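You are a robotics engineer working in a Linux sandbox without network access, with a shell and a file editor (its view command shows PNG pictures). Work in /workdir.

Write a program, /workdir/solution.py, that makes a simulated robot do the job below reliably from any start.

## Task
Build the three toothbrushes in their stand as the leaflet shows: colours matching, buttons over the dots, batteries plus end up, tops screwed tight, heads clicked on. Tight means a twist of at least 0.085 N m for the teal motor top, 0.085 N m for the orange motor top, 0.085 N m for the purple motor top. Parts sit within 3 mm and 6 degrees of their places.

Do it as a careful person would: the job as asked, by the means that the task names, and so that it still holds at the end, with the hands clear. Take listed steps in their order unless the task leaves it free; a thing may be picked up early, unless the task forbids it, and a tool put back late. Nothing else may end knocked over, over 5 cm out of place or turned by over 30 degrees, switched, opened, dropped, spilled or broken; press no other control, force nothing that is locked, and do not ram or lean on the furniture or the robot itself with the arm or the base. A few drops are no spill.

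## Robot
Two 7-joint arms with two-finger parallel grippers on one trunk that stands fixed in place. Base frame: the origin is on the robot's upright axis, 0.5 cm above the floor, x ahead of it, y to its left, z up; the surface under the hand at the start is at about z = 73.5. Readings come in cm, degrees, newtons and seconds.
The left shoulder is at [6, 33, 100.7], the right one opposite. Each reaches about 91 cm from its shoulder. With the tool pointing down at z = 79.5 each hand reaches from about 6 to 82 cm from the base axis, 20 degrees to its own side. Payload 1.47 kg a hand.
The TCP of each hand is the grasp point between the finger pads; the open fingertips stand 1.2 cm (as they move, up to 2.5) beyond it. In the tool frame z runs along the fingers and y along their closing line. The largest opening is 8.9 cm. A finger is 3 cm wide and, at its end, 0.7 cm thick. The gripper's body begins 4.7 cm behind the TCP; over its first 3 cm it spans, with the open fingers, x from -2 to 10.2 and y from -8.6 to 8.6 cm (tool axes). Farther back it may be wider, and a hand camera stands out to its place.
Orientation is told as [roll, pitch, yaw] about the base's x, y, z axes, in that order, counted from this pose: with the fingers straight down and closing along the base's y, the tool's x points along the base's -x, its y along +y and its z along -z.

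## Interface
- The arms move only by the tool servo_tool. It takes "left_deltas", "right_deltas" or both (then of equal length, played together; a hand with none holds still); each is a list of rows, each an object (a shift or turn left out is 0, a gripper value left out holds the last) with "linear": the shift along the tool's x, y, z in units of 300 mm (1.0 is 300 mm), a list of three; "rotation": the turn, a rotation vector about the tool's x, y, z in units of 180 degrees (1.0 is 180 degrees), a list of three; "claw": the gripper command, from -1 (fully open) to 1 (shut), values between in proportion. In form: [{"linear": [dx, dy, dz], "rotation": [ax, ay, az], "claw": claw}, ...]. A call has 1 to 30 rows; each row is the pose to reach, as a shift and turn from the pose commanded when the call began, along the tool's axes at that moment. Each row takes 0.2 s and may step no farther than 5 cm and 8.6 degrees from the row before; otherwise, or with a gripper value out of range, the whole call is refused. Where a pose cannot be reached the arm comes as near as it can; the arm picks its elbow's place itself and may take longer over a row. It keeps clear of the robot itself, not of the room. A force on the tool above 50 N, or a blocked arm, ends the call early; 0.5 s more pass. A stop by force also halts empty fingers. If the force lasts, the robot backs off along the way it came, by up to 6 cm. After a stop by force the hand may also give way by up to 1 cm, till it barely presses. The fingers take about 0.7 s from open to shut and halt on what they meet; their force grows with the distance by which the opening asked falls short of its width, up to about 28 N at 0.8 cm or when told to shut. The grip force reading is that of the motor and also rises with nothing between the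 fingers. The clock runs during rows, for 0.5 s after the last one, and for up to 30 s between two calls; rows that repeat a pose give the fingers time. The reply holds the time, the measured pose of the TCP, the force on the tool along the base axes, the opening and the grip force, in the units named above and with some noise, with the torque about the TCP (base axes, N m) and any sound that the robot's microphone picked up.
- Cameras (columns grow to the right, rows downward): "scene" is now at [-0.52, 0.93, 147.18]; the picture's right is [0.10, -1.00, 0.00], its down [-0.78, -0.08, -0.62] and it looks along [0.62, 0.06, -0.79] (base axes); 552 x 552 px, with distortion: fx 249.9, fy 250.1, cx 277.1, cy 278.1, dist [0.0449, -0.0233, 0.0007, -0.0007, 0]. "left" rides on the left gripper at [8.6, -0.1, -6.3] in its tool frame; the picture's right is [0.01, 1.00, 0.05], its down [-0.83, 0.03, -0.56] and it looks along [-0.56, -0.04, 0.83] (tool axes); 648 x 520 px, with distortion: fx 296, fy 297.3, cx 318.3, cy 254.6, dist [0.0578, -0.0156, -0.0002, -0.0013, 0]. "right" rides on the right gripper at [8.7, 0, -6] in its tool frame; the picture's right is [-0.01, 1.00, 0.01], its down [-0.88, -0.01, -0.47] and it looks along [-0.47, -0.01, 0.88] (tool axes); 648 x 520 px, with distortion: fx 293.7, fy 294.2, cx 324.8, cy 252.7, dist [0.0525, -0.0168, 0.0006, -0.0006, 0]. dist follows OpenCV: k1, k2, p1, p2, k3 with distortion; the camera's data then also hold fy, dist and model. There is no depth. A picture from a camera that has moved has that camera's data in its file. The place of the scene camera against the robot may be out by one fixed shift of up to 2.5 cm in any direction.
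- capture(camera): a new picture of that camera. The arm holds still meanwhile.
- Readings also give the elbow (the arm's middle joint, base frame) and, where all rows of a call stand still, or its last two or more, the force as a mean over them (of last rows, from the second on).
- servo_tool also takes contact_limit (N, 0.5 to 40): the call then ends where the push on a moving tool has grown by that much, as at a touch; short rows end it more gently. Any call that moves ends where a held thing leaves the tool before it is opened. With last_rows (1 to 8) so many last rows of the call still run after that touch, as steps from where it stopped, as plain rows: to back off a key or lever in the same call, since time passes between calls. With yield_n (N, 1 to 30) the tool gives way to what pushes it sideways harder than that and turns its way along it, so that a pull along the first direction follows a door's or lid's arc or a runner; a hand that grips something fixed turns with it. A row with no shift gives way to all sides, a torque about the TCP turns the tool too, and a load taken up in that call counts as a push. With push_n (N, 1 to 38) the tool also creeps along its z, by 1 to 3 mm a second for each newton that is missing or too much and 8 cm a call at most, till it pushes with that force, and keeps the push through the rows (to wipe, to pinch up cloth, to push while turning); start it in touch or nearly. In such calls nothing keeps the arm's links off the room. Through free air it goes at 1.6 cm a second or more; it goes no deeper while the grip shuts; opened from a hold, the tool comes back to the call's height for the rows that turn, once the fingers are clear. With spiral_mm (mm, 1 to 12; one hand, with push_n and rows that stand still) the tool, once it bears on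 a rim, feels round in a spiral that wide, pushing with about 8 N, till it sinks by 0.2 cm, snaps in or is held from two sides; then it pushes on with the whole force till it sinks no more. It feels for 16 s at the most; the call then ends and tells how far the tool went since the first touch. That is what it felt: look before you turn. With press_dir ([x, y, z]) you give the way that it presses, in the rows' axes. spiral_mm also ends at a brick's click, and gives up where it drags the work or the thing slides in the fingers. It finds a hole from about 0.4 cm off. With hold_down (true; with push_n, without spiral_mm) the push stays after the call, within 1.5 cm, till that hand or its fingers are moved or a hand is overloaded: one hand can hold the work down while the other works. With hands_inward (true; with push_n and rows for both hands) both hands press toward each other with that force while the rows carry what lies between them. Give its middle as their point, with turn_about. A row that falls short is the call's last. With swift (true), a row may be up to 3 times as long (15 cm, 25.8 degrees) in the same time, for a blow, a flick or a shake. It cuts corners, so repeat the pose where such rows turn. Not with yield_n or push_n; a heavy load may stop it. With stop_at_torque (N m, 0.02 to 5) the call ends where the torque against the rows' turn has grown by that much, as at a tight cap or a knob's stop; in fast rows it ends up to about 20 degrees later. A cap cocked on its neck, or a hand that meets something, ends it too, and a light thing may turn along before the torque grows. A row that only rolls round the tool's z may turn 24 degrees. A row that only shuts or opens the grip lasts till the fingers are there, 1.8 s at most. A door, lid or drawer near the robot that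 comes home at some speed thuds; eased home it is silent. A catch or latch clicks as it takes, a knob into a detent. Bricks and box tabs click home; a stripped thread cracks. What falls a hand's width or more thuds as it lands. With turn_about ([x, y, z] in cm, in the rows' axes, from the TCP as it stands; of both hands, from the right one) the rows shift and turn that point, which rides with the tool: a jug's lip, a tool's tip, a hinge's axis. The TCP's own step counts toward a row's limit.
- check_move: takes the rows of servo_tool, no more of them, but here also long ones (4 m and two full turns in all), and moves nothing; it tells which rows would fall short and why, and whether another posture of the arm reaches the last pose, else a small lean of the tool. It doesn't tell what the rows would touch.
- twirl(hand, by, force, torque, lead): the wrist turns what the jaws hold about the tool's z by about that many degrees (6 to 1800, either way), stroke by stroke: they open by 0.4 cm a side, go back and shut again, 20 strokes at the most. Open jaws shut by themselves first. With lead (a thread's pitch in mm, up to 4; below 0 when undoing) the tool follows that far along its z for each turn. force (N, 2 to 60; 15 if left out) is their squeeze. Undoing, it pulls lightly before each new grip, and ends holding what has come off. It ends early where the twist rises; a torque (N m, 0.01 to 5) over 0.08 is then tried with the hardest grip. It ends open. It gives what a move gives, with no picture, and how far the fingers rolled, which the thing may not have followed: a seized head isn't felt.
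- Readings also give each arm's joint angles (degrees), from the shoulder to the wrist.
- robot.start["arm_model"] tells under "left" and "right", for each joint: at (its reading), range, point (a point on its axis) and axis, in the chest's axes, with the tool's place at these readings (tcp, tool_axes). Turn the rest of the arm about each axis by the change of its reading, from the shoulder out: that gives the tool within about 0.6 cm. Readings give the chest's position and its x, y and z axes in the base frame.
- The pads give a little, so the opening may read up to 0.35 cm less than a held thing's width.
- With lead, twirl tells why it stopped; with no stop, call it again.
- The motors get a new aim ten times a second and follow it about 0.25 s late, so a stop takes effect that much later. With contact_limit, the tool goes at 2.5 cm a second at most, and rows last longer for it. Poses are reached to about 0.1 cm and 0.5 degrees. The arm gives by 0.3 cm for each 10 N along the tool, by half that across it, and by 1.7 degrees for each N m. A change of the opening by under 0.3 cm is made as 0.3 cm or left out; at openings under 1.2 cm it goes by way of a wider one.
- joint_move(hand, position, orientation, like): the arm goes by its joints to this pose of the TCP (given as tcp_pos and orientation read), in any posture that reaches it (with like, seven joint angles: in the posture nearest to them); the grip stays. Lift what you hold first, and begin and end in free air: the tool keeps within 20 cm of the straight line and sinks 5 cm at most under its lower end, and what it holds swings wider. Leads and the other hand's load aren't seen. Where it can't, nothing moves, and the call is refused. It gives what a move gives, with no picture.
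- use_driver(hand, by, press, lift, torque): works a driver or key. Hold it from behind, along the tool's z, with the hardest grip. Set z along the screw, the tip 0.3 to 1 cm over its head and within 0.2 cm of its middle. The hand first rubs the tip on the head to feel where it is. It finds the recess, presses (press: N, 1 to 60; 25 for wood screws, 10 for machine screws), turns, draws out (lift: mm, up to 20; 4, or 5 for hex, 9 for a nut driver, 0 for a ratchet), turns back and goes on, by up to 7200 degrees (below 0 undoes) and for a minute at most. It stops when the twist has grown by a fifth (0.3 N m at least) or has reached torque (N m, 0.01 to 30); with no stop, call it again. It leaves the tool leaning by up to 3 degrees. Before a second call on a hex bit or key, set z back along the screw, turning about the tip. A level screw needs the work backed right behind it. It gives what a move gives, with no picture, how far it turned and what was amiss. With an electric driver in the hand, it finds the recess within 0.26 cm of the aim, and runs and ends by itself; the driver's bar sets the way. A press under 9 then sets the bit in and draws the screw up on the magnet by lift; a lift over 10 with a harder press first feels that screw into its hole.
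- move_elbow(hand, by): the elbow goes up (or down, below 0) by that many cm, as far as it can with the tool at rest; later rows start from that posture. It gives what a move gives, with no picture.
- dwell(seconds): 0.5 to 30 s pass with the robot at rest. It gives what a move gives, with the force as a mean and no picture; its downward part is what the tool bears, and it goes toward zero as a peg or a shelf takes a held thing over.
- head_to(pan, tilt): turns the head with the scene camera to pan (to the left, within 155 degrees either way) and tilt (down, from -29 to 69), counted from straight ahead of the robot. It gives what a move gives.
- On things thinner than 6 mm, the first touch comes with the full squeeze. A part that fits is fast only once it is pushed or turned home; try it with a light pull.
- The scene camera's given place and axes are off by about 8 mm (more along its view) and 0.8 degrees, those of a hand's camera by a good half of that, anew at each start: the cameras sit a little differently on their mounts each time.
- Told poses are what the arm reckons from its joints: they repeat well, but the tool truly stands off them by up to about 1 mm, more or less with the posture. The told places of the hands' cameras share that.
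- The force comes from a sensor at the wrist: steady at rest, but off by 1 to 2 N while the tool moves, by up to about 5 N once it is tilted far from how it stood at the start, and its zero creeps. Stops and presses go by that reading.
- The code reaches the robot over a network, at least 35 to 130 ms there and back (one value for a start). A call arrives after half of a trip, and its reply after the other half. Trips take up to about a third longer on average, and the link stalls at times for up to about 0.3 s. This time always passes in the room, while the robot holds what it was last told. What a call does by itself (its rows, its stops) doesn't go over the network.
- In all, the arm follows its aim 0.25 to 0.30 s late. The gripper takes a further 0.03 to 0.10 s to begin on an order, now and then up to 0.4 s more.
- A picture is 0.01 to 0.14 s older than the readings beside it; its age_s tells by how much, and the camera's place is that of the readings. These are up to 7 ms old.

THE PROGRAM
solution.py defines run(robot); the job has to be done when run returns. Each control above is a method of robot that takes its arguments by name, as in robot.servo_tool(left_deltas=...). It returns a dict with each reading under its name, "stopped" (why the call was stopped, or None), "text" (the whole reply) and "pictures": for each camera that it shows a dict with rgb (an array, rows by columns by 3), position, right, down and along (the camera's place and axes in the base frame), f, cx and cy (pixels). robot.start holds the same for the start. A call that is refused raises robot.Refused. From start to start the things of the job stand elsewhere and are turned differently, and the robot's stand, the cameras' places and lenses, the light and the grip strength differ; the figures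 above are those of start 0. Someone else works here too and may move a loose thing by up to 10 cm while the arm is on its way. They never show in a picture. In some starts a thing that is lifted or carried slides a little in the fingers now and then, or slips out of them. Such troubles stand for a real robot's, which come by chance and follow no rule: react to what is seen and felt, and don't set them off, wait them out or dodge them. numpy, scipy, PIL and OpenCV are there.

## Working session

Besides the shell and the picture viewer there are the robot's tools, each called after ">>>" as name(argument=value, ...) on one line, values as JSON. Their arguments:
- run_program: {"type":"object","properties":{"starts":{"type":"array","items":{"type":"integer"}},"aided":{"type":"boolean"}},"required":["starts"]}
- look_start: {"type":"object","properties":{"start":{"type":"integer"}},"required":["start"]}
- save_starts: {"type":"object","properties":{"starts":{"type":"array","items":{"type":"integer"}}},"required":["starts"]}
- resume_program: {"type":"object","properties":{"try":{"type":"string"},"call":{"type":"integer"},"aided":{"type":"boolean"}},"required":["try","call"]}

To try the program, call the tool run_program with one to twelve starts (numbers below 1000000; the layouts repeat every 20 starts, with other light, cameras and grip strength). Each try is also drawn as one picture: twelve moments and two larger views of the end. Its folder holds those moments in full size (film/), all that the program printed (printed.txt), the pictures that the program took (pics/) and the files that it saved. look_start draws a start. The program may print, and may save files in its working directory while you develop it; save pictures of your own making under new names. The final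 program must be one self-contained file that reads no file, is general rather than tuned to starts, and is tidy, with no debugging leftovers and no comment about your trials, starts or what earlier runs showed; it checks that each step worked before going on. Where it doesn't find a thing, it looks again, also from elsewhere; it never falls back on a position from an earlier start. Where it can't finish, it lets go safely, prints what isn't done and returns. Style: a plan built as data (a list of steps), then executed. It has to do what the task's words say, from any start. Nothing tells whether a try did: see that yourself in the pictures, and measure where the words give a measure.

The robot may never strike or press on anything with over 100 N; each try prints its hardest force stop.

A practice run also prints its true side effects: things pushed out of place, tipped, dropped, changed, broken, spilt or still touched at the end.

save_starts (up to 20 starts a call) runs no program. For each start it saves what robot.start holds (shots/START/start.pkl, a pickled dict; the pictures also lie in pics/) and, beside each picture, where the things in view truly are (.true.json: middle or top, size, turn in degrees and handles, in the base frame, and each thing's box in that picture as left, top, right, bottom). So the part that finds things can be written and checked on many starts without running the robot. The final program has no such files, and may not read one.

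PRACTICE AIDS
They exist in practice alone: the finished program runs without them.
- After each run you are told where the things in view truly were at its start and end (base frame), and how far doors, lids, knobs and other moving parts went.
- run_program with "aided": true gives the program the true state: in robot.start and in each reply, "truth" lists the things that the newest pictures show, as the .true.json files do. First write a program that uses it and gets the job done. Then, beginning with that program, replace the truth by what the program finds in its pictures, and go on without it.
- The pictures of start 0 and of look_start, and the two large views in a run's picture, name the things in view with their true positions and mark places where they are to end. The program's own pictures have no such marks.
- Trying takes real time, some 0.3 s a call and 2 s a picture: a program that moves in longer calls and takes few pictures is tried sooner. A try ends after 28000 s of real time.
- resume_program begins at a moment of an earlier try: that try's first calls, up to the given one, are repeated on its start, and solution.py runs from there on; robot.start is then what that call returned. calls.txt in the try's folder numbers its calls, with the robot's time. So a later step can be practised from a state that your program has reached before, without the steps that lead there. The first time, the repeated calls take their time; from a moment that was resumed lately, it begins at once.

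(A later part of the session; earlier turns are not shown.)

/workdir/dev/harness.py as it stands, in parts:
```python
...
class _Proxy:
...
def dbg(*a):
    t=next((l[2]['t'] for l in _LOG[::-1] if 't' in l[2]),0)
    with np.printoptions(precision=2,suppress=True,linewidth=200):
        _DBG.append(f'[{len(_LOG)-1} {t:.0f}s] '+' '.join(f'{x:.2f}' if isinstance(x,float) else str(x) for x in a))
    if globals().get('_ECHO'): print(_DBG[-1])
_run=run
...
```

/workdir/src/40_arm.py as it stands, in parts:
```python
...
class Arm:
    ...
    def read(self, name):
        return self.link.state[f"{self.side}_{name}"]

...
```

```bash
s=s.replace("if start is not end and not np.allclose","if not np.allclose")
s=s.replace('''        self.hold = None  # its pose in the tool's frame
''','''        self.hold = None  # its pose in the tool's frame
        self.failed = []  # poses of the tool that did not work out
''')
s=s.replace('''        self.link("dwell", seconds=0.5)
        return View(''','''        self.link("dwell", seconds=0.5)
        self.aim = self.pose
        return View(''')
s=s.replace('''    def set_gap(self''','''    def rise(self, height):
        self.slide(shift(z=height) @ self.aim, step=1.0)

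    def press(self, force, rows=10, **options):
        """Push straight down; true if something clicks."""
        reply = self.servo([{"linear": [0, 0, 0]}] * rows, push_n=force,
                           press_dir=(-self.aim[2, :3]).tolist(), **options)
        self.aim = self.pose
        return any(sound in str(reply.get("heard")) for sound in ("snap", "click"))

    def swing(self, point, angle, step, **options):
        """Turn about the vertical through a point, along a thread; gives the angle turned."""
        start, up = self.pose, self.aim[2, :3]
        angles = np.linspace(0, angle, 1 + int(np.ceil(abs(angle) / step)))[1:]
        rows = [{"linear": (up * THREAD_PITCH * part / 360 / 30).tolist(),
                 "rotation": (up * part / 180).tolist()} for part in angles]
        self.servo(rows, turn_about=apply(inv(self.aim), point).tolist(), **options)
        self.aim = self.pose
        return rotvec(self.pose @ inv(start))[2]

    def twist(self, point):
        """The torque on the hand about the vertical through a point, in N m."""
        self.link("dwell", seconds=0.5)
        lever = (self.pose[:3, 3] - point) / 100
        return (self.read("ft_torque") + np.cross(lever, self.read("wrist_force")))[2]

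    def set_gap(self''')
open(p,'w').write(s)
p='/workdir/src/20_shapes.py'; s=open(p).read()
s=s.replace("CLUTTER_HEIGHT = 5.4","THREAD_PITCH = 0.2\nCLUTTER_HEIGHT = 5.4")
open(p,'w').write(s)
E
cat > src/50_planning.py <<'E'


# ------------------------------------------------------------------ planning

LIFT = 6.5  # how far over a resting part the hand comes and goes
OPENING = 1.5  # how much wider than a part the fingers open
LOOKING_GAP = 6.0
DETOUR = 2.0  # the cost of setting a part down on the way
LEANS = (0, 15, 30, 45, 55, 65, 75, 85, 98, 110, 125)  # of the fingers from a part's axis


@dataclass
class Grip:
    """A way for a hand to hold a part."""
    arm: Arm
    lean: float  # above 0 the camera is on the side of the part's tip
    grasp: np.ndarray  # the tool's pose in the part's frame
    cost: float
    pose: np.ndarray = None  # of the part
    lift: float = 0.0
    posture: np.ndarray = None  # of the arm, that much higher
    before: "Grip" = None  # the same grip where the part was before

    @property
    def hover(self):
        return shift(z=self.lift) @ self.pose @ self.grasp


def cheapest(grips, count):
    """The best grips, no two of them with the same hand and lean."""
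    best = {}
    for grip in sorted(grips, key=lambda grip: grip.cost):
        best.setdefault((grip.arm, grip.lean), grip)
    return list(best.values())[:count]


class Planner:
    """Chooses grips, places to set parts down, and places to look from."""

    def __init__(self, world, arms):
        self.world, self.arms = world, arms

    def grips(self, part, rest):
        """The ways to take hold of a part that rests like this."""
        size, standing = self.world.measures(part), rest[2, 2] > 0.8
        pads = hand_boxes(size.width + OPENING)[:4]
        middle = shift(y=-0.42 * self.world.scale * (part.kind == "head"))
        leans = {side * lean for lean in LEANS for side in (1, -1) if lean < 70 or not standing}
        for lean, spin in product(sorted(leans), range(0, 360, 90 if part.kind == "head" else 15)):
            sine, side = np.sin(np.radians(lean)), middle @ turn(z=spin)
            height = size.grip_standing + PAD * abs(sine) if standing else size.grip_lying
            tips = shift(-sine, 0, height) @ turn(y=lean) @ DOWN @ shift(z=-TIP)
            cost = abs(lean) / 20 + 0.7 * (part.kind == "head" and spin % 180 == 0)
            if not standing:
                upward = (rest @ side)[2, 0] * np.sign(lean)
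                if upward < 0.95:
                    continue
                short = self.world.table + 0.25 - lowest([rest @ side @ tips], pads)[0]
                tips = shift(np.sign(lean) * short / upward) @ tips
                cost = abs(abs(lean) - 70) / 40 + 0.5 * (lean < 0) + 5 * abs((rest @ side)[2, 1])
            yield from (Grip(arm, lean, side @ tips, cost) for arm in self.arms)

    def at(self, part, grips, poses, seated=False):
        """Those of the grips that are possible with the part at any of the poses."""
        size = self.world.measures(part)
        obstacles = self.world.obstacles(part, *self.world.brush(part.colour) * seated)
        lift, possible, grips = size.sunk + 2 if seated else LIFT, [], list(grips)
        for arm in self.arms:
            pairs = [(grip, pose) for grip in grips if grip.arm is arm for pose in poses]
            rated = arm.rate([pose @ grip.grasp for grip, pose in pairs],
                             hand_boxes(size.width + OPENING), obstacles, lift)
            possible += [Grip(arm, grip.lean, grip.grasp, grip.cost + cost, pose, lift, posture, grip)
                         for (grip, pose), cost, posture in zip(pairs, *rated) if cost < np.inf]
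        return possible

    def at_seat(self, part, grips):
        seats = spun(self.world.seat(part), 360 if part.has_front else 15)
        return self.at(part, grips if part.has_front else cheapest(grips, 40), seats, seated=True)

    def spots(self, part, start):
        """Some roomy spots on the way to the stand, if possible in reach of both hands."""
        spots, rooms = self.world.free_spots(part)
        way = norm(spots - start[:2], axis=1) + norm(spots - self.world.stand[:2, 3], axis=1)
        far = np.max([norm(spots - arm.chain.shoulder[:2], axis=1) for arm in self.arms], axis=0)
        chosen = []
        for spot in spots[np.argsort(way / 20 - np.minimum(rooms, 9) + np.maximum(far - 60, 0) / 2)]:
            if all(norm(spot - other) > 7 for other in chosen):
                chosen.append(spot)
        return chosen[:8]

    def stopovers(self, part, rest, start):
        """Poses at which to set a part down so that it rests like this, the best first."""
        middle = apply(rest, [0, 0, self.world.measures(part).length / 2]) * [1, 1, 0]
        return [shift(*spot) @ turn(z=yaw) @ shift(*-middle) @ rest
                for spot in self.spots(part, start) for yaw in range(0, 360, 45)]

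    def route(self, part):
        """The grip with which to put a part down next, and whether that is at its seat."""
        picks = self.at(part, self.grips(part, part.pose), [part.pose])
        ways = []
        if part.kind == "top" or part.standing and (part.facing_known or not part.has_front):
            ways = [(grip.cost + abs(grip.posture - grip.before.posture).max() / 300, grip, True)
                    for grip in self.at_seat(part, picks)]
        for rest in [self.world.resting(UPRIGHT)] + [part.pose] * (not part.standing):
            if any(cost < DETOUR + 1 for cost, _, _ in ways):
                break
            poses = self.stopovers(part, rest, part.pose[:3, 3])
            onward = self.grips(part, rest)
            if rest[2, 2] > 0.8 or part.kind == "top":
                onward = self.at_seat(part, onward)
            else:
                onward = [replace(grip, cost=3 * DETOUR) for grip in onward if grip.lean == 65]
            firsts, seconds = (self.at(part, cheapest(grips, 4), poses) for grips in (picks, onward))
            for rank, pose in enumerate(poses):
                rest_cost = min((grip.cost for grip in seconds if grip.pose is pose), default=50)
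                ways += [(DETOUR + grip.cost / 2 + rest_cost + rank / 60, grip, False)
                         for grip in firsts if grip.pose is pose]
        if not ways:
            raise Setback(f"no hand can take the {part}")
        dbg('route', part, [(round(c, 1), g.arm.side, g.lean, f, g.pose[:2, 3]) for c, g, f in [min(ways, key=lambda way: way[0])]])  #D
        return min(ways, key=lambda way: way[0])[1:]

    def stroke(self, top, wanted):
        """A grip on a mounted top from which the hand can turn it, and by how much."""
        grips = self.at(top, self.grips(top, UPRIGHT), [self.world.seat(top)], seated=True)
        ring = {(grip.arm, grip.lean, round(heading(grip.grasp[:, 1]) / 15) % 24): grip
                for grip in grips}
        strokes = []
        for (arm, lean, index), first in ring.items():
            last, worst = first, first.cost
            for count in range(1, 1 + int(np.ceil(abs(wanted) / 15))):
                grip = ring.get((arm, lean, (index + np.sign(wanted) * count) % 24))
                if grip is None or abs(grip.posture - last.posture).max() > 45:
                    break
                last, worst = grip, max(worst, grip.cost)
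                strokes.append((worst + 12 / count, first, 15 * count))
        if not strokes:
            raise Setback(f"no hand can turn the {top}")
        return min(strokes, key=lambda stroke: stroke[0])[1:]

    def stance(self, arms, options, gap, *ignored):
        """The best of some poses for a hand, each with its cost: (arm, tool, posture) or None."""
        best = (np.inf, None)
        for arm in arms:
            tools, extras = zip(*options(arm))
            boxes = arm.boxes() if arm.held else hand_boxes(gap)
            costs, postures = arm.rate(tools, boxes, self.world.obstacles(*ignored))
            costs += np.array(extras) + 0.7 * arm.parked
            if costs.min() < best[0]:
                best = (costs.min(), (arm, tools[costs.argmin()], postures[costs.argmin()]))
        return best[1]

    def vantage(self, point, azimuth):
        """A stance from which a camera looks at a point from about this side."""
        def options(arm):
            for lean, yaw in product((0, 15, 30, 45), range(0, 360, 30)):
                tool = turn(z=arm.bearing(point)) @ turn(y=-lean) @ turn(z=yaw) @ DOWN
                for aside, slant, distance in product(range(-90, 91, 30), (40, 25), (16, 21, 28)):
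                    ray = (turn(z=azimuth + aside) @ turn(y=slant))[:3, 2]
                    off = np.degrees(np.arccos(-ray @ tool[:3, :3] @ SIGHT))
                    pose = shift(*point + distance * ray) @ tool @ shift(*-LENS)
                    if off < 22 and pose[2, 3] > self.world.table + 10:
                        yield pose, (lean + off + 2 * abs(aside) - 2 * slant + 4 * distance) / 40

        return self.stance([arm for arm in self.arms if arm.held] or self.arms, options, LOOKING_GAP)
E
python3 - <<'E'
p='/workdir/src/40_arm.py'; s=open(p).read()
s=s.replace('''TRAVEL_MARGIN = 1.2
''','''LENS, SIGHT = np.array([8.8, 0, -6.1]), np.array([-0.5, 0, 0.866])  # of the camera, roughly
TRAVEL_MARGIN = 1.2
''')
a=s.index('    def park(')
s=s[:a]+'''    @property
    def parked(self):
        return norm(self.pose[:3, 3] - self.berth) < 3

    def park(self):
        if not self.parked:
            self.travel(shift(*self.berth) @ turn(z=self.bearing(self.berth) + 180) @ DOWN)
'''
s=s.replace('''        self.aim = self.pose  # the commanded''','''        self.berth = self.chain.shoulder + [28, 16 * self.outward, 1]
        self.aim = self.pose  # the commanded''')
s=s.replace("    tools = np.array(tools)\n    up, halves","    tools = np.reshape(tools, (-1, 4, 4))\n    up, halves")
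open(p,'w').write(s)
E
cat > src/60_work.py <<'E'


# ------------------------------------------------------------------- the work

TIGHT = 0.105  # N m, safely over the twist that is asked for
SQUARE = 2.0  # a button counts as over its dot within this angle
# How far over its seat a part may be when it is let go, and when it has settled.
RELEASE = {"handle": 0.3, "battery": 0.9, "top": 0.55, "head": 0.85}
SETTLED = {"handle": 0.25, "battery": 0.3, "top": 0.55, "head": 0.85}
ON_SEAT = np.array([0.15, 0.15, 0.02, 0.7, 0.7, 5])  # the slack of a mounted part
NEAR_SEAT = np.array([0.3, 0.3, 0.4, 2, 2, 10])

# Where each hand looks from: distance and angle from its shoulder, and its lean.
SURVEY = [(36, 15, 10), (50, 12, 45), (50, -15, 45), (50, -40, 45), (38, -48, 10), (36, -15, 10)]
# How each hand looks at the stand: its yaw, roll and pitch, and its distance.
ORBIT = [(55, 15, 20, 13), (105, -15, -8, 12), (155, 0, 28, 19),
         (205, 18, -8, 12), (255, -15, 20, 13), (305, 0, -12, 18)]


class Assembler:
    """The steps of the job. Each checks its result and raises a Setback if that is amiss."""

    def __init__(self, robot):
        self.world, link = World(), Link(robot)
        self.arms = [Arm(link, side, self.world) for side in ("left", "right")]
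        self.planner = Planner(self.world, self.arms)
        self.overview = []  # the views of the newest survey
        self.rounds = 0  # counts surveys and orbits, so that each looks from other places

    # Looking

    def bring(self, arm, tool, posture=None, gap=None):
        """Take a hand to a pose, with the other one out of its way."""
        for other in self.arms:
            if other is not arm:
                other.park()
        if gap is not None and not arm.held and arm.gap > gap + 0.3:
            arm.set_gap(gap)
        arm.travel(tool, posture)
        if gap is not None and not arm.held and arm.gap < gap - 0.3:
            arm.set_gap(gap)

    def sweep(self):
        """Views of the whole table."""
        views, aside = [], 6 * ((self.rounds + 1) % 3 - 1)
        self.rounds += 1
        for arm, (distance, angle, lean) in product(self.arms, SURVEY):
            centre = shift(*arm.chain.shoulder[:2], self.world.table + 24.5)
            self.bring(arm, centre @ turn(z=angle * arm.outward + aside) @ shift(distance)
                       @ turn(z=180) @ turn(y=lean) @ DOWN, gap=0)
            views.append(arm.look())
        return views

    def look_at(self, point, azimuths):
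        """Close views of a point from these sides, as far as the hands get there."""
        views = []
        for azimuth in azimuths:
            stance = self.planner.vantage(point, azimuth)
            if stance:
                self.bring(*stance, gap=LOOKING_GAP)
                views.append(stance[0].look())
        if not views:
            raise Setback("no camera gets near enough")
        return views

    def look_at_front(self, point):
        return self.look_at(point, heading(-self.world.stand[:, 1]) + np.array([-30, 30]))

    def survey(self):
        self.overview = self.sweep()
        if not self.world.find_stand(self.overview):
            raise Setback("the stand is not to be seen")
        self.world.find_leaflet(self.overview)

    def calibrate(self):
        def options(arm):
            for lean, aside, back in product(range(0, 51, 10), (0, -25, 25), (0, 4, 8)):
                tool = (shift(*middle) @ turn(z=arm.bearing(middle)) @ turn(y=-lean)
                        @ turn(z=yaw + aside) @ turn(roll, pitch) @ shift(z=distance + back) @ DOWN)
                if lowest(tool, hand_boxes(0)) > self.world.table + 10:
                    yield tool, (lean + abs(aside) + 3 * back) / 15

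        views, middle = [], apply(self.world.stand, [0, -1, PLATE])
        for arm, (yaw, roll, pitch, distance) in product(self.arms[::-1], ORBIT):
            stance = self.planner.stance([arm], options, 0)
            if stance:
                self.bring(*stance, gap=0)
                views.append(arm.look())
        before = self.world.stand
        self.world.find_stand(views)
        unmoved = norm((self.world.stand - before)[:3, 3]) < 1.5
        agreeing = self.world.calibrate(views + self.overview * unmoved)
        dbg('calibrated', unmoved, [sum(v.arm is a for v in agreeing & set(views)) for a in self.arms], len(views), self.world.scale, versus_stand(self.world.stand, self.world))  #D
        if min(sum(view.arm is arm for view in agreeing & set(views)) for arm in self.arms) < 4:
            raise Setback("the views of the stand do not agree")

    def find_things(self):
        self.world.find_things(self.overview)
        missing = [str(part) for part in self.world.parts.values() if part.pose is None]
        if missing:
            self.overview = self.sweep()
            raise Setback(f"not to be seen: {', '.join(missing)}")

    def locate_stand(self):
        world = self.world
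        views = self.look_at_front(world.stand[:3, 3])
        if world.confirm_stand(views):
            return
        if not (world.find_stand(views) or world.find_stand(self.sweep())):
            raise Setback("the stand is not to be seen")
        if not world.confirm_stand(self.look_at_front(world.stand[:3, 3])):
            raise Setback("the stand is not where it seemed to be")

    def locate(self, part):
        """Find out exactly how a loose part rests."""
        world = self.world
        for _ in range(3):
            if part.pose is None and not world.search(part, self.sweep()):
                break
            middle = world.middle(part)
            sides = [60, 180, 300] if part.kind == "handle" else [120, 240]
            nearest = min(self.arms, key=lambda arm: arm.distance(middle))
            views = self.look_at(middle, nearest.bearing(middle) + np.array(sides))
            if world.confirm(part, views, world.slack(part, 0.5)):
                if part.has_front and part.standing:
                    world.find_front(part, views)
                return
            world.search(part, views)
        raise Setback(f"the {part} is not to be seen")

    def inspect(self, part):
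        """Look at a part on its brush; gives its pose as seen from its seat."""
        world = self.world
        views = self.look_at_front(world.middle(part))
        if not world.confirm_stand(views):
            raise Setback("the stand has moved")
        if not world.confirm(part, views, NEAR_SEAT):
            raise Setback(f"the {part} is not at its place")
        if part.has_front:
            world.find_front(part, views)
        dbg('inspect', part, (inv(world.seat(part)) @ part.pose)[:3, 3], rotvec(inv(world.seat(part)) @ part.pose))  #D
        return inv(world.seat(part)) @ part.pose

    # Carrying

    def close_on(self, part, arm, tool):
        """Lower the open fingers round a part and shut them."""
        arm.slide(shift(z=arm.pose[2, 3] - tool[2, 3] - 0.6) @ tool)
        if arm.slide(tool, step=0.5, contact_limit=6):
            arm.failed.append(tool)
            raise Setback(f"the fingers met something at the {part}")
        arm.set_gap(0)
        dbg('gap', part, arm.gap, self.world.measures(part).width, arm.read('grip_force'))  #D
        if not self.holds(arm, part):
            raise Setback(f"the fingers missed the {part}")

    def holds(self, arm, part):
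        return abs(arm.gap - self.world.measures(part).width) < 0.6

    def release(self, arm, part):
        arm.set_gap(self.world.measures(part).width + OPENING)
        arm.held = None
        arm.rise(LIFT - 1)

    def pick(self, part, grip):
        world, arm = self.world, grip.arm
        self.bring(arm, grip.hover, grip.posture, world.measures(part).width + OPENING)
        slack = [0.15, 0.15, 0, 0, 0, 0 if part.standing else 3]
        if not world.confirm(part, [arm.look()], np.array(slack)):
            raise Setback(f"the {part} has moved")
        self.close_on(part, arm, part.pose @ grip.grasp)
        arm.held, arm.hold, part.pose = part, inv(grip.grasp), None
        self.check_hold(arm, arm.look())  #D
        arm.rise(grip.lift)
        self.check_hold(arm, arm.look())

    def check_hold(self, arm, view):
        """See whether the held part is still there, and whether it has slid."""
        if not self.holds(arm, arm.held):
            raise Setback(f"the {arm.held} slipped out of the fingers")
        pieces, pose = self.world.pieces(arm.held), arm.pose @ arm.hold
        seen = fit(pieces, pose, [view], np.array([0.3, 0.05, 0.5, 0.5, 6, 0.5]),
                   (20, 12, 7, 4, 2, 2), pivot=arm.pose @ shift(z=TIP - 1))
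        dbg('hold', arm.held, support(pieces, pose, [view]), support(pieces, seen, [view]), (inv(arm.pose) @ seen - arm.hold)[:3, 3], rotvec(inv(arm.pose) @ seen @ inv(arm.hold)), 'nominal', versus(arm.held, pose, self.world), 'seen', versus(arm.held, seen, self.world))  #D
        if support(pieces, seen, [view]) > support(pieces, pose, [view], 3) + 0.1:
            arm.hold = inv(arm.pose) @ seen
            dbg('SLID')  #D

    def put(self, part, grip, seated):
        """Carry the held part to its seat or to a spot on the table, and let go of it there."""
        world, arm, size = self.world, grip.arm, self.world.measures(part)
        self.bring(arm, grip.hover, grip.posture)
        view = arm.look()
        self.check_hold(arm, view)
        goal, mouth, allowed = grip.pose.copy(), 0, 0.4
        if seated:
            load, carrier = apply(arm.pose @ arm.hold, world.scale * HULLS[part.kind]), world.carrier(part)
            if not (world.confirm(carrier, [view], ON_SEAT, load) if carrier
                    else world.confirm_stand([view], load)):
                raise Setback(f"the seat of the {part} has moved")
            goal[:3, 3], mouth, allowed = world.seat(part)[:3, 3], size.sunk, RELEASE[part.kind]
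        tool = goal @ inv(arm.hold)
        arm.slide(shift(z=mouth + 0.7) @ tool, step=0.5, contact_limit=6)
        arm.slide(shift(z=allowed - 0.5) @ tool, step=0.15, contact_limit=5)
        dbg('lowered', part, (arm.pose - tool)[:3, 3], arm.read('wrist_force'))  #D
        if seated and arm.pose[2, 3] - tool[2, 3] > allowed:
            arm.press(10, rows=3, spiral_mm=3)
            dbg('SPIRAL', part, (arm.pose - tool)[:3, 3], arm.read('wrist_force'))  #D
        if arm.pose[2, 3] - tool[2, 3] > allowed or not self.holds(arm, part):
            raise Setback(f"the {part} did not go down to its place")
        part.pose, part.mounted = goal, seated
        if seated and part.kind == "head":
            part.clicked = arm.press(30, rows=12)
            dbg('pressed', part, part.clicked, (arm.pose - tool)[:3, 3], arm.read('wrist_force'))  #D
        self.release(arm, part)

    def mount(self, part):
        for _ in range(4):
            if part.mounted:
                break
            self.locate(part)
            grip, seated = self.planner.route(part)
            self.pick(part, grip.before)
            self.put(part, grip, seated)
        off = self.inspect(part)
        if not part.mounted or off[2, 3] > SETTLED[part.kind]:
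            raise Setback(f"the {part} is not seated")

    # Screwing and clicking

    def grip_top(self, top, angle):
        """Take hold of a mounted top so as to turn it; gives the hand and how far it can turn."""
        world = self.world
        grip, sweep = self.planner.stroke(top, angle)
        dbg('stroke', grip.arm.side, grip.lean, sweep, grip.cost)  #D
        self.bring(grip.arm, shift(z=2) @ grip.hover, grip.posture, world.measures(top).width + OPENING)
        if not world.confirm(top, [grip.arm.look()], ON_SEAT):
            raise Setback(f"the {top} has moved")
        band = apply(top.pose, [0, 0, 1]) - [0, 0, 1]
        self.close_on(top, grip.arm, frame(grip.pose[:3, :3], band) @ grip.grasp)
        return grip.arm, sweep, band + [0, 0, 1]

    def tighten(self, top):
        arm, sweep, axis = self.grip_top(top, -150)
        start, total = arm.aim, 0
        while total < 1500:
            rest, turned, twist = arm.twist(axis), 0, 0
            while turned < sweep - 3 and twist < TIGHT:
                if twist < 0.035:
                    turned -= arm.swing(axis, turned - sweep, 5, stop_at_torque=0.06)
                else:
                    turned -= arm.swing(axis, -2, 1)
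                twist = arm.twist(axis) - rest
                dbg('turn', total, turned, twist, arm.read('wrist_force'), yaws(top.colour))  #D
            total += turned
            if twist >= TIGHT:
                arm.swing(axis, 16, 3)
                dbg('back', yaws(top.colour))  #D
                top.pose = self.world.seat(top)
                return self.release(arm, top)
            arm.set_gap(arm.gap + 1)
            arm.swing(axis, turned, 8)
            arm.set_gap(0)
        raise Setback(f"the {top} does not get tight")

    def square(self, handle):
        """Turn a brush in its socket till its button is over the dot."""
        top = self.world.parts["top", handle.colour]
        for _ in range(4):
            off = rotvec(self.inspect(handle))[2]
            if not handle.facing_known or abs(off) > 30:
                raise Setback(f"the button of the {handle} is not to be seen")
            if abs(off) < SQUARE:
                return
            arm, _, axis = self.grip_top(top, -off)
            arm.swing(axis, -off, 2, stop_at_torque=0.06)
            self.release(arm, top)
        raise Setback(f"the button of the {handle} is not over its dot")

    def click(self, head):
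        if not head.clicked:
            raise Setback(f"the {head} did not click")

    def recover(self):
        """Free the hands after a setback."""
        raise RuntimeError("no recovery yet")
E
cat > src/90_run.py <<'E'


# ------------------------------------------------------------------- the plan

ATTEMPTS = 4


@dataclass
class Step:
    words: str
    action: callable
    arguments: tuple = ()


PREPARATION = [Step("survey the table", Assembler.survey),
               Step("calibrate the cameras on the stand", Assembler.calibrate),
               Step("find the parts", Assembler.find_things)]

# The leaflet's stages; each is done for all three brushes before the next.
STAGES = [[("stand the {} in its socket", Assembler.mount, "handle")],
          [("put the {} in, plus end up", Assembler.mount, "battery")],
          [("set the {} on", Assembler.mount, "top"),
           ("screw the {} tight", Assembler.tighten, "top"),
           ("turn the button of the {} over its dot", Assembler.square, "handle")],
          [("set the {} on", Assembler.mount, "head"),
           ("click the {} home", Assembler.click, "head")]]


def assembly_plan(world):
    """The steps for all brushes, the farthest first so that no hand reaches over a taller one."""
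    colours = sorted(COLOURS, key=lambda colour: -world.socket(colour)[0, 3])
    return [Step(words.format(world.parts[kind, colour]), action, (world.parts[kind, colour],))
            for stage in STAGES for colour in colours for words, action, kind in stage]


def execute(assembler, plan):
    """Do the steps in their order; gives those that are left undone."""
    for index, step in enumerate(plan):
        checkpoint(assembler, step)  #D
        for _ in range(ATTEMPTS):
            try:
                step.action(assembler, *step.arguments)
                break
            except Setback as setback:
                dbg('SETBACK', setback)  #D
                print(f"Could not {step.words}: {setback}.")
                assembler.recover()
        else:
            return plan[index:]
    return []


def run(robot):
    assembler = Assembler(robot)
    if resumed(assembler): return execute(assembler, resumed(assembler))  #D
    undone = execute(assembler, PREPARATION) or execute(assembler, assembly_plan(assembler.world))
    for arm in assembler.arms:
        arm.park()
    print("Not done: " + "; ".join(step.words for step in undone) if undone else "All done.")
E
sed -i 's/^    mounted: bool = False/    mounted: bool = False\n    clicked: bool = False/' src/35_world.py
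cat >> dev/harness.py <<'E'
def _truth(name,near=None):
    for n,k,r in _LOG[::-1]:
        c=[t for t in r.get('truth') or [] if t['name']==name]
        if c: return min(c,key=lambda t:norm(near-t['centre'])) if near is not None else c[0]
        if n=='capture': return None
_N={'handle':'{} toothbrush handle','battery':'toothbrush battery','top':'{} motor top','head':'{} brush head'}
def versus(part,pose,w):
    mid=apply(pose,w.scale*np.array({'handle':[0,0,3.7],'battery':[0,0,2.5],'top':[0,0,2.75],'head':[0,-.25,3.43]}[part.kind]))
    t=_truth(_N[part.kind].format(part.colour),mid)
    if not t: return ''
    return f"ERR{np.round(mid-t['centre'],2)}"+(f" yaw {wrap(heading(pose[:,0])-t['yaw']):.1f}" if part.has_front else '')+f" tilt {np.degrees(np.arccos(min(1,pose[2,2]))):.1f}/{t.get('tilt')}"
def versus_stand(pose,w):
    t=_truth('toothbrush stand')
    if not t: return ''
    return f"ERR{np.round(apply(pose,w.scale*np.array([0,-.4,1.8]))-t['centre'],2)} yaw {wrap(heading(pose[:,0])-t['yaw']):.1f} scale {t['size'][0]/23:.3f}"
def yaws(c):
    return [(t['yaw'],t['centre'][2],t.get('tilt')) for t in (_truth(n) for n in(f'{c} motor top',f'{c} toothbrush handle','toothbrush stand')) if t]
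_CK={}
def checkpoint(a,step):
    dbg('==',step.words,'cpu',round(_time.process_time()))
    d=dict(a.world.__dict__); d['parts']={k:dict(p.__dict__) for k,p in a.world.parts.items()}; d.pop('dbg2',0)
    _CK[len(_LOG)-1]=_pickle.dumps((step.words,d,[x.mount for x in a.arms])); _pickle.dump(_CK,open('ck.pkl','wb'))
    open('dbg.txt','w').write('\n'.join(_DBG)+'\n')
def resumed(a):
    if not globals().get('_RESUME'): return None
    words,d,m=_pickle.loads(bytes.fromhex(_RESUME)); P=d.pop('parts'); a.world.__dict__.update(d)
    for k,p in a.world.parts.items(): p.__dict__.update(P[k])
    for x,mm in zip(a.arms,m): x.mount=mm
    plan=assembly_plan(a.world); i=[s.words for s in plan].index(words)
    return plan[i:i+_STEPS]
E
cat > build.sh <<'E'
#!/bin/bash
# build.sh final | dev [run call steps]
cd /workdir
if [ "$1" = final ]; then cat src/*.py | grep -v '#D$' > solution.py
else cat src/*.py dev/harness.py > solution.py
  if [ -n "$2" ]; then python3 -c "
import pickle; print('_RESUME=%r; _STEPS=%s'%(pickle.load(open('runs/$2/ck.pkl','rb'))[$3].hex(),'${4:-99}'))" >> solution.py; fi
fi
python3 -m py_compile solution.py && wc -l solution.py; rm -rf __pycache__
E
chmod +x build.sh; ./build.sh dev
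sed -i 's/^class FakeArm:/def dbg(*a):\n    if ECHO: print(*a)\nECHO=[]\ndef versus(*a): return ""\nversus_stand=versus\nclass FakeArm:/' dev/env.py
cat > dev/plantest.py <<'E'
import sys,time; sys.path.insert(0,'/workdir/dev')
from env import *
ALL=pickle.load(open('/workdir/dev/layouts.pkl','rb'))
class R: Refused=Exception
for s in map(int,sys.argv[1:]):
    r=R(); r.start=ALL[s][0]; A=Assembler(r); w=A.world
    d,m=pickle.load(open(f'/tmp/w{s}.pkl','rb')); F=d.pop('parts'); w.__dict__.update(d)
    for k,p in w.parts.items():
        p.pose=F[k]; p.facing_known=True
        if k[0]=='handle': p.pose=tpose([t for t in ALL[s][1] if t['name']==k[1]+' toothbrush handle'][0])
    pts=w.obstacles(); w.extent=cv2.convexHull(np.float32(pts[pts[:,2]<w.table+2,:2]))
    o=[]; t0=time.time()
    for kind in SHAPES:
        o.append('|'+kind[:3])
        for c in sorted(COLOURS,key=lambda c:-w.socket(c)[0,3]):
            p=w.parts[kind,c]; x=''
            try:
                for i in range(4):
                    g,seated=A.planner.route(p); x+=f'{g.arm.side[0].upper()}{g.lean}'+(f'({g.cost:.0f})' if g.cost>3 else '')+'>'*(not seated)
                    p.pose,p.mounted=g.pose,seated
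                    if seated: break
                if kind=='top':
                    g,sw=A.planner.stroke(p,-150)
                    if g.lean or sw<150: x+=f'~{g.lean}/{sw}'
                    if not A.planner.vantage(w.middle(w.parts['handle',c]),heading(-w.stand[:,1])): x+='NOVIEW'
            except Setback as e: x+='FAIL!!!'; p.pose,p.mounted=w.seat(p),True
            o.append(x)
    print(s,*o,round(time.time()-t0),flush=True)
E
export OMP_NUM_THREADS=1; bash /tmp/par.sh dev/plantest.py
```

```text
1631 solution.py
0 |han R0 L0 L0 |bat L0 L0 L0 |top R65 L75~0/120 R98~0/120 |hea R0 R0 R15 14
1 |han L0 L0 R0 |bat L0 L0 L0 |top L65 R65~0/120 R75~0/120 |hea L0 R0>L0 L0 14
2 |han R0 R0 L0 |bat R15 R0 R0 |top R65 L85~0/120 R65~0/120 |hea R0 R0 R0 15
3 |han L0 L0 L0 |bat L15 L0 L0 |top R65 R65~0/120 R65~0/120 |hea R0 R0 R0 14
4 |han R0 L0 R0 |bat L0 L0 L0 |top R65 L-45~0/120 R75~0/120 |hea R0 R0 R0 14
5 |han L0 R0 L0 |bat R0 R0 R0 |top R-75 L75~0/120 R-75~0/120 |hea R0(3) R0 R0 19
6 |han L0 L0 L0 |bat L0 L0 R0 |top L75 L85~0/120 R85~0/120 |hea R0 R0 R0 18
7 |han L0 R0 R0 |bat L0 L0 L0 |top R85 L65~0/120 R85~0/120 |hea R15>L0 R0 R-15 14
8 |han R0 R0 R0 |bat R0 R0 L0 |top R65 R65~0/120 R110>R75~0/120 |hea R0 R0 R0 19
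9 |han R30 R0 R15 |bat L0 L15 R0 |top R75 L-85>L75~0/120 R85~0/120 |hea R-15 R0 R0 17
10 |han L0 L0 L0 |bat L0 L0 L0 |top R85 R75~0/120 R65~0/120 |hea R0 R0 R0 14
11 |han L15 L0 L45 |bat R0 L0 L0 |top R-85>L75 L65~0/120 R75~0/120 |hea R0 R0 R0 15
12 |han R0 R0 L0 |bat L0 R0 L0 |top R98 R65~0/120 R-65~0/120 |hea R0 R0 R0 16
13 |han R0 L0 L0 |bat R0 R0 L0 |top L65 R65~0/120 R65~0/120 |hea R0 R0 R0 14
14 |han L0>R-15 R15 R0 |bat R15 R0 R0 |top R65~15/135 FAIL!!! R65~0/120 |hea R15 R0 R0 14
15 |han L0 L0 R0 |bat L0 L0 L0 |top R75 L-65~0/120 L65~0/120 |hea L0 R65(7)>L0 R0 17
16 |han L-15 R0 L0 |bat R0 R0 R0 |top R65 R75~0/120 R65~0/120 |hea R0 L0 L0 15
17 |han R0 L0 R0 |bat R0 L0 R0 |top L-85>L75 R65~0/120 R65~0/120 |hea R0 R0 R0 18
18 |han R0 R0 R0 |bat L0 R0 R0 |top R85(3)>L65 R-65~0/120 L85~0/120 |hea R0 R0 R0 20
19 |han L0>R-30 R-15 L15 |bat R30 R15 R15 |top R-45~30/75 L75~15/120 R85~0/120 |hea R0>R30 R15 R0 13
```

```bash
cd /workdir && wc -l src/*.py
```

```text
   21 src/00_head.py
   52 src/10_geometry.py
   70 src/20_shapes.py
  196 src/30_vision.py
   76 src/33_maps.py
  328 src/35_world.py
  313 src/40_arm.py
  165 src/50_planning.py
  286 src/60_work.py
   59 src/90_run.py
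 1566 total
```

>>> run_program(starts=[3,10], aided=true)

```text
start 3: the program crashed; ended at 88 s after 78 calls; force stops 0; side effects: none; picture: runs/019_start3/film.png
truly, at the start (base frame, cm): toothbrush stand middle [53.3, -8.6, 75.1], turned -14.0 degrees; teal toothbrush handle middle [52.0, 13.5, 76.8], turned -5.0 degrees; toothbrush battery middle [77.3, 26.5, 75.7], turned 139.0 degrees; orange toothbrush handle middle [48.1, 34.2, 76.8], turned 156.0 degrees; toothbrush battery middle [45.7, 19.0, 75.7], turned -175.0 degrees; purple toothbrush handle middle [76.2, 22.0, 76.8], turned -155.0 degrees; toothbrush battery middle [71.4, 10.9, 75.7], turned 158.0 degrees; teal motor top middle [39.6, -35.0, 74.4], turned 174.0 degrees; teal brush head middle [60.9, -20.9, 77.7], turned -126.0 degrees; orange motor top middle [45.0, -28.2, 74.5], turned 148.0 degrees; orange brush head middle [59.6, -25.0, 77.7], turned -128.0 degrees; purple motor top middle [76.5, -11.7, 74.5], turned 142.0 degrees; purple brush head middle [55.7, -28.7, 77.7], turned -127.0 degrees; peg block middle [58.8, -27.0, 74.5], turned -123.0 degrees; battery block middle [65.7, 21.8, 74.2], turned -54.0 degrees
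truly, at the end (base frame, cm): toothbrush stand middle [53.3, -8.6, 75.1], turned -14.0 degrees; teal toothbrush handle middle [52.0, 13.5, 76.8], turned -5.0 degrees; toothbrush battery middle [77.3, 26.5, 75.7], turned 139.0 degrees; orange toothbrush handle middle [48.1, 34.2, 76.8], turned 156.0 degrees; toothbrush battery middle [45.7, 19.0, 75.7], turned -175.0 degrees; purple toothbrush handle middle [76.2, 22.0, 76.8], turned -155.0 degrees; toothbrush battery middle [71.4, 10.9, 75.7], turned 158.0 degrees; teal motor top middle [39.6, -35.0, 74.4], turned 174.0 degrees; teal brush head middle [60.9, -20.9, 77.7], turned -126.0 degrees; orange motor top middle [45.0, -28.2, 74.5], turned 148.0 degrees; orange brush head middle [59.6, -25.0, 77.7], turned -128.0 degrees; purple motor top middle [76.5, -11.7, 74.5], turned 142.0 degrees; purple brush head middle [55.7, -28.7, 77.7], turned -127.0 degrees; peg block middle [58.8, -27.0, 74.5], turned -123.0 degrees; battery block middle [65.7, 21.8, 74.2], turned -54.0 degrees; leaflet middle [92.9, 5.2, 86.6], turned -92.0 degrees
Traceback (most recent call last):
  File "solution.py", line 1597, in run
    try: _run(_Proxy(robot))
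         ~~~~^^^^^^^^^^^^^^^
  File "solution.py", line 1563, in run
    undone = execute(assembler, PREPARATION) or execute(assembler, assembly_plan(assembler.world))
             ~~~~~~~^^^^^^^^^^^^^^^^^^^^^^^^
  File "solution.py", line 1549, in execute
    step.action(assembler, *step.arguments)
    ~~~~~~~~~~~^^^^^^^^^^^^^^^^^^^^^^^^^^^^
  File "solution.py", line 1313, in calibrate
    agreeing = self.world.calibrate(views + self.overview * unmoved)
                                            ~~~~~~~~~~~~~~^~~~~~~~~
TypeError: can't multiply sequence by non-int of type 'numpy.bool'

start 10: the program crashed; ended at 95 s after 78 calls; force stops 0; side effects: none; picture: runs/019_start10/film.png
truly, at the start (base frame, cm): toothbrush stand middle [45.6, -10.2, 75.9], turned 72.0 degrees; teal toothbrush handle middle [66.9, 41.2, 77.7], turned -179.0 degrees; toothbrush battery middle [47.1, 29.9, 76.6], turned 7.0 degrees; orange toothbrush handle middle [58.3, 30.7, 77.7], turned -132.0 degrees; toothbrush battery middle [70.6, 6.2, 76.6], turned -152.0 degrees; purple toothbrush handle middle [62.0, 5.2, 77.7], turned -145.0 degrees; toothbrush battery middle [68.2, 10.8, 76.6], turned -18.0 degrees; teal motor top middle [58.1, -10.8, 75.3], turned 70.0 degrees; teal brush head middle [56.0, -34.2, 78.7], turned -126.0 degrees; orange motor top middle [32.6, -18.4, 75.3], turned 91.0 degrees; orange brush head middle [57.0, -28.7, 78.7], turned -127.0 degrees; purple motor top middle [60.2, -5.3, 75.3], turned -8.0 degrees; purple brush head middle [60.6, -24.1, 78.7], turned -117.0 degrees; peg block middle [56.9, -29.9, 75.4], turned -115.0 degrees; battery block middle [65.0, 21.5, 75.0], turned -139.0 degrees
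truly, at the end (base frame, cm): toothbrush stand middle [45.6, -10.2, 75.9], turned 72.0 degrees; teal toothbrush handle middle [66.9, 41.2, 77.7], turned -179.0 degrees; toothbrush battery middle [47.1, 29.9, 76.6], turned 7.0 degrees; orange toothbrush handle middle [58.3, 30.7, 77.7], turned -132.0 degrees; purple toothbrush handle middle [62.0, 5.2, 77.7], turned -145.0 degrees; toothbrush battery middle [68.2, 10.8, 76.6], turned -18.0 degrees; teal motor top middle [58.1, -10.8, 75.3], turned 70.0 degrees; teal brush head middle [56.0, -34.2, 78.7], turned -126.0 degrees; orange motor top middle [32.6, -18.4, 75.3], turned 91.0 degrees; orange brush head middle [57.0, -28.7, 78.7], turned -127.0 degrees; purple motor top middle [60.2, -5.3, 75.3], turned -8.0 degrees; purple brush head middle [60.6, -24.1, 78.7], turned -117.0 degrees; peg block middle [56.9, -29.9, 75.4], turned -115.0 degrees; battery block middle [65.0, 21.5, 75.0], turned -139.0 degrees; leaflet middle [88.1, 5.1, 87.4], turned -86.0 degrees
Traceback (most recent call last):
  File "solution.py", line 1597, in run
    try: _run(_Proxy(robot))
         ~~~~^^^^^^^^^^^^^^^
  File "solution.py", line 1563, in run
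    undone = execute(assembler, PREPARATION) or execute(assembler, assembly_plan(assembler.world))
             ~~~~~~~^^^^^^^^^^^^^^^^^^^^^^^^
  File "solution.py", line 1549, in execute
    step.action(assembler, *step.arguments)
    ~~~~~~~~~~~^^^^^^^^^^^^^^^^^^^^^^^^^^^^
  File "solution.py", line 1313, in calibrate
    agreeing = self.world.calibrate(views + self.overview * unmoved)
                                            ~~~~~~~~~~~~~~^~~~~~~~~
TypeError: can't multiply sequence by non-int of type 'numpy.bool'
```

```bash
cd /workdir && python3 - <<'E'
p='/workdir/src/60_work.py'; s=open(p).read()
s=s.replace("views + self.overview * unmoved","views + self.overview if unmoved else views")
open(p,'w').write(s)
p='/workdir/dev/harness.py'; s=open(p).read()
s=s.replace('''    try: _run(_Proxy(robot))
''','''    try: _run(_Proxy(robot))
    except Exception as e:
        import traceback; dbg('CRASH',traceback.format_exc(-3)); print('CRASH',repr(e)[:100])
''')
s=s.replace("f'{x:.2f}' if isinstance(x,float)","f'{x:.2f}' if isinstance(x,(float,np.floating))").replace("linewidth=200):","linewidth=200,legacy='1.25'):")
open(p,'w').write(s)
E
./build.sh dev
```

```text
1633 solution.py
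```

>>> run_program(starts=[10], aided=true)

```text
start 10: the program ran to its end; ended at 698 s after 439 calls; force stops 0; side effects: tb top orange is still touched; picture: runs/020_start10/film.png
truly, at the start (base frame, cm): toothbrush stand middle [45.6, -10.2, 75.9], turned 72.0 degrees; teal toothbrush handle middle [66.9, 41.2, 77.7], turned -179.0 degrees; toothbrush battery middle [47.1, 29.9, 76.6], turned 7.0 degrees; orange toothbrush handle middle [58.3, 30.7, 77.7], turned -132.0 degrees; toothbrush battery middle [70.6, 6.2, 76.6], turned -152.0 degrees; purple toothbrush handle middle [62.0, 5.2, 77.7], turned -145.0 degrees; toothbrush battery middle [68.2, 10.8, 76.6], turned -18.0 degrees; teal motor top middle [58.1, -10.8, 75.3], turned 70.0 degrees; teal brush head middle [56.0, -34.2, 78.7], turned -126.0 degrees; orange motor top middle [32.6, -18.4, 75.3], turned 91.0 degrees; orange brush head middle [57.0, -28.7, 78.7], turned -127.0 degrees; purple motor top middle [60.2, -5.3, 75.3], turned -8.0 degrees; purple brush head middle [60.6, -24.1, 78.7], turned -117.0 degrees; peg block middle [56.9, -29.9, 75.4], turned -115.0 degrees; battery block middle [65.0, 21.5, 75.0], turned -139.0 degrees
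truly, at the end (base frame, cm): toothbrush stand middle [44.5, -9.9, 75.9], turned 73.0 degrees; teal toothbrush handle middle [42.0, -16.8, 79.3], turned 74.0 degrees; toothbrush battery middle [44.2, -9.9, 81.6], turned 6.0 degrees; orange toothbrush handle middle [44.1, -9.8, 79.3], turned 76.0 degrees; toothbrush battery middle [42.0, -16.8, 81.6], turned -152.0 degrees; purple toothbrush handle middle [46.3, -2.8, 79.3], turned 74.0 degrees; toothbrush battery middle [46.2, -2.8, 81.6], turned -11.0 degrees; teal motor top middle [58.1, -10.8, 75.3], turned 70.0 degrees; teal brush head middle [56.0, -34.2, 78.7], turned -126.0 degrees; orange motor top middle [44.2, -9.9, 88.8], turned -32.0 degrees; orange brush head middle [57.0, -28.7, 78.7], turned -127.0 degrees; purple motor top middle [46.3, -2.8, 84.8], turned 27.0 degrees; purple brush head middle [60.6, -24.1, 78.7], turned -117.0 degrees; peg block middle [56.9, -29.9, 75.4], turned -115.0 degrees; battery block middle [65.0, 21.5, 75.0], turned -139.0 degrees; leaflet middle [88.1, 5.1, 87.4], turned -86.0 degrees
Could not set the orange brush's top on: the seat of the orange brush's top has moved.
CRASH RuntimeError('no recovery yet')
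```

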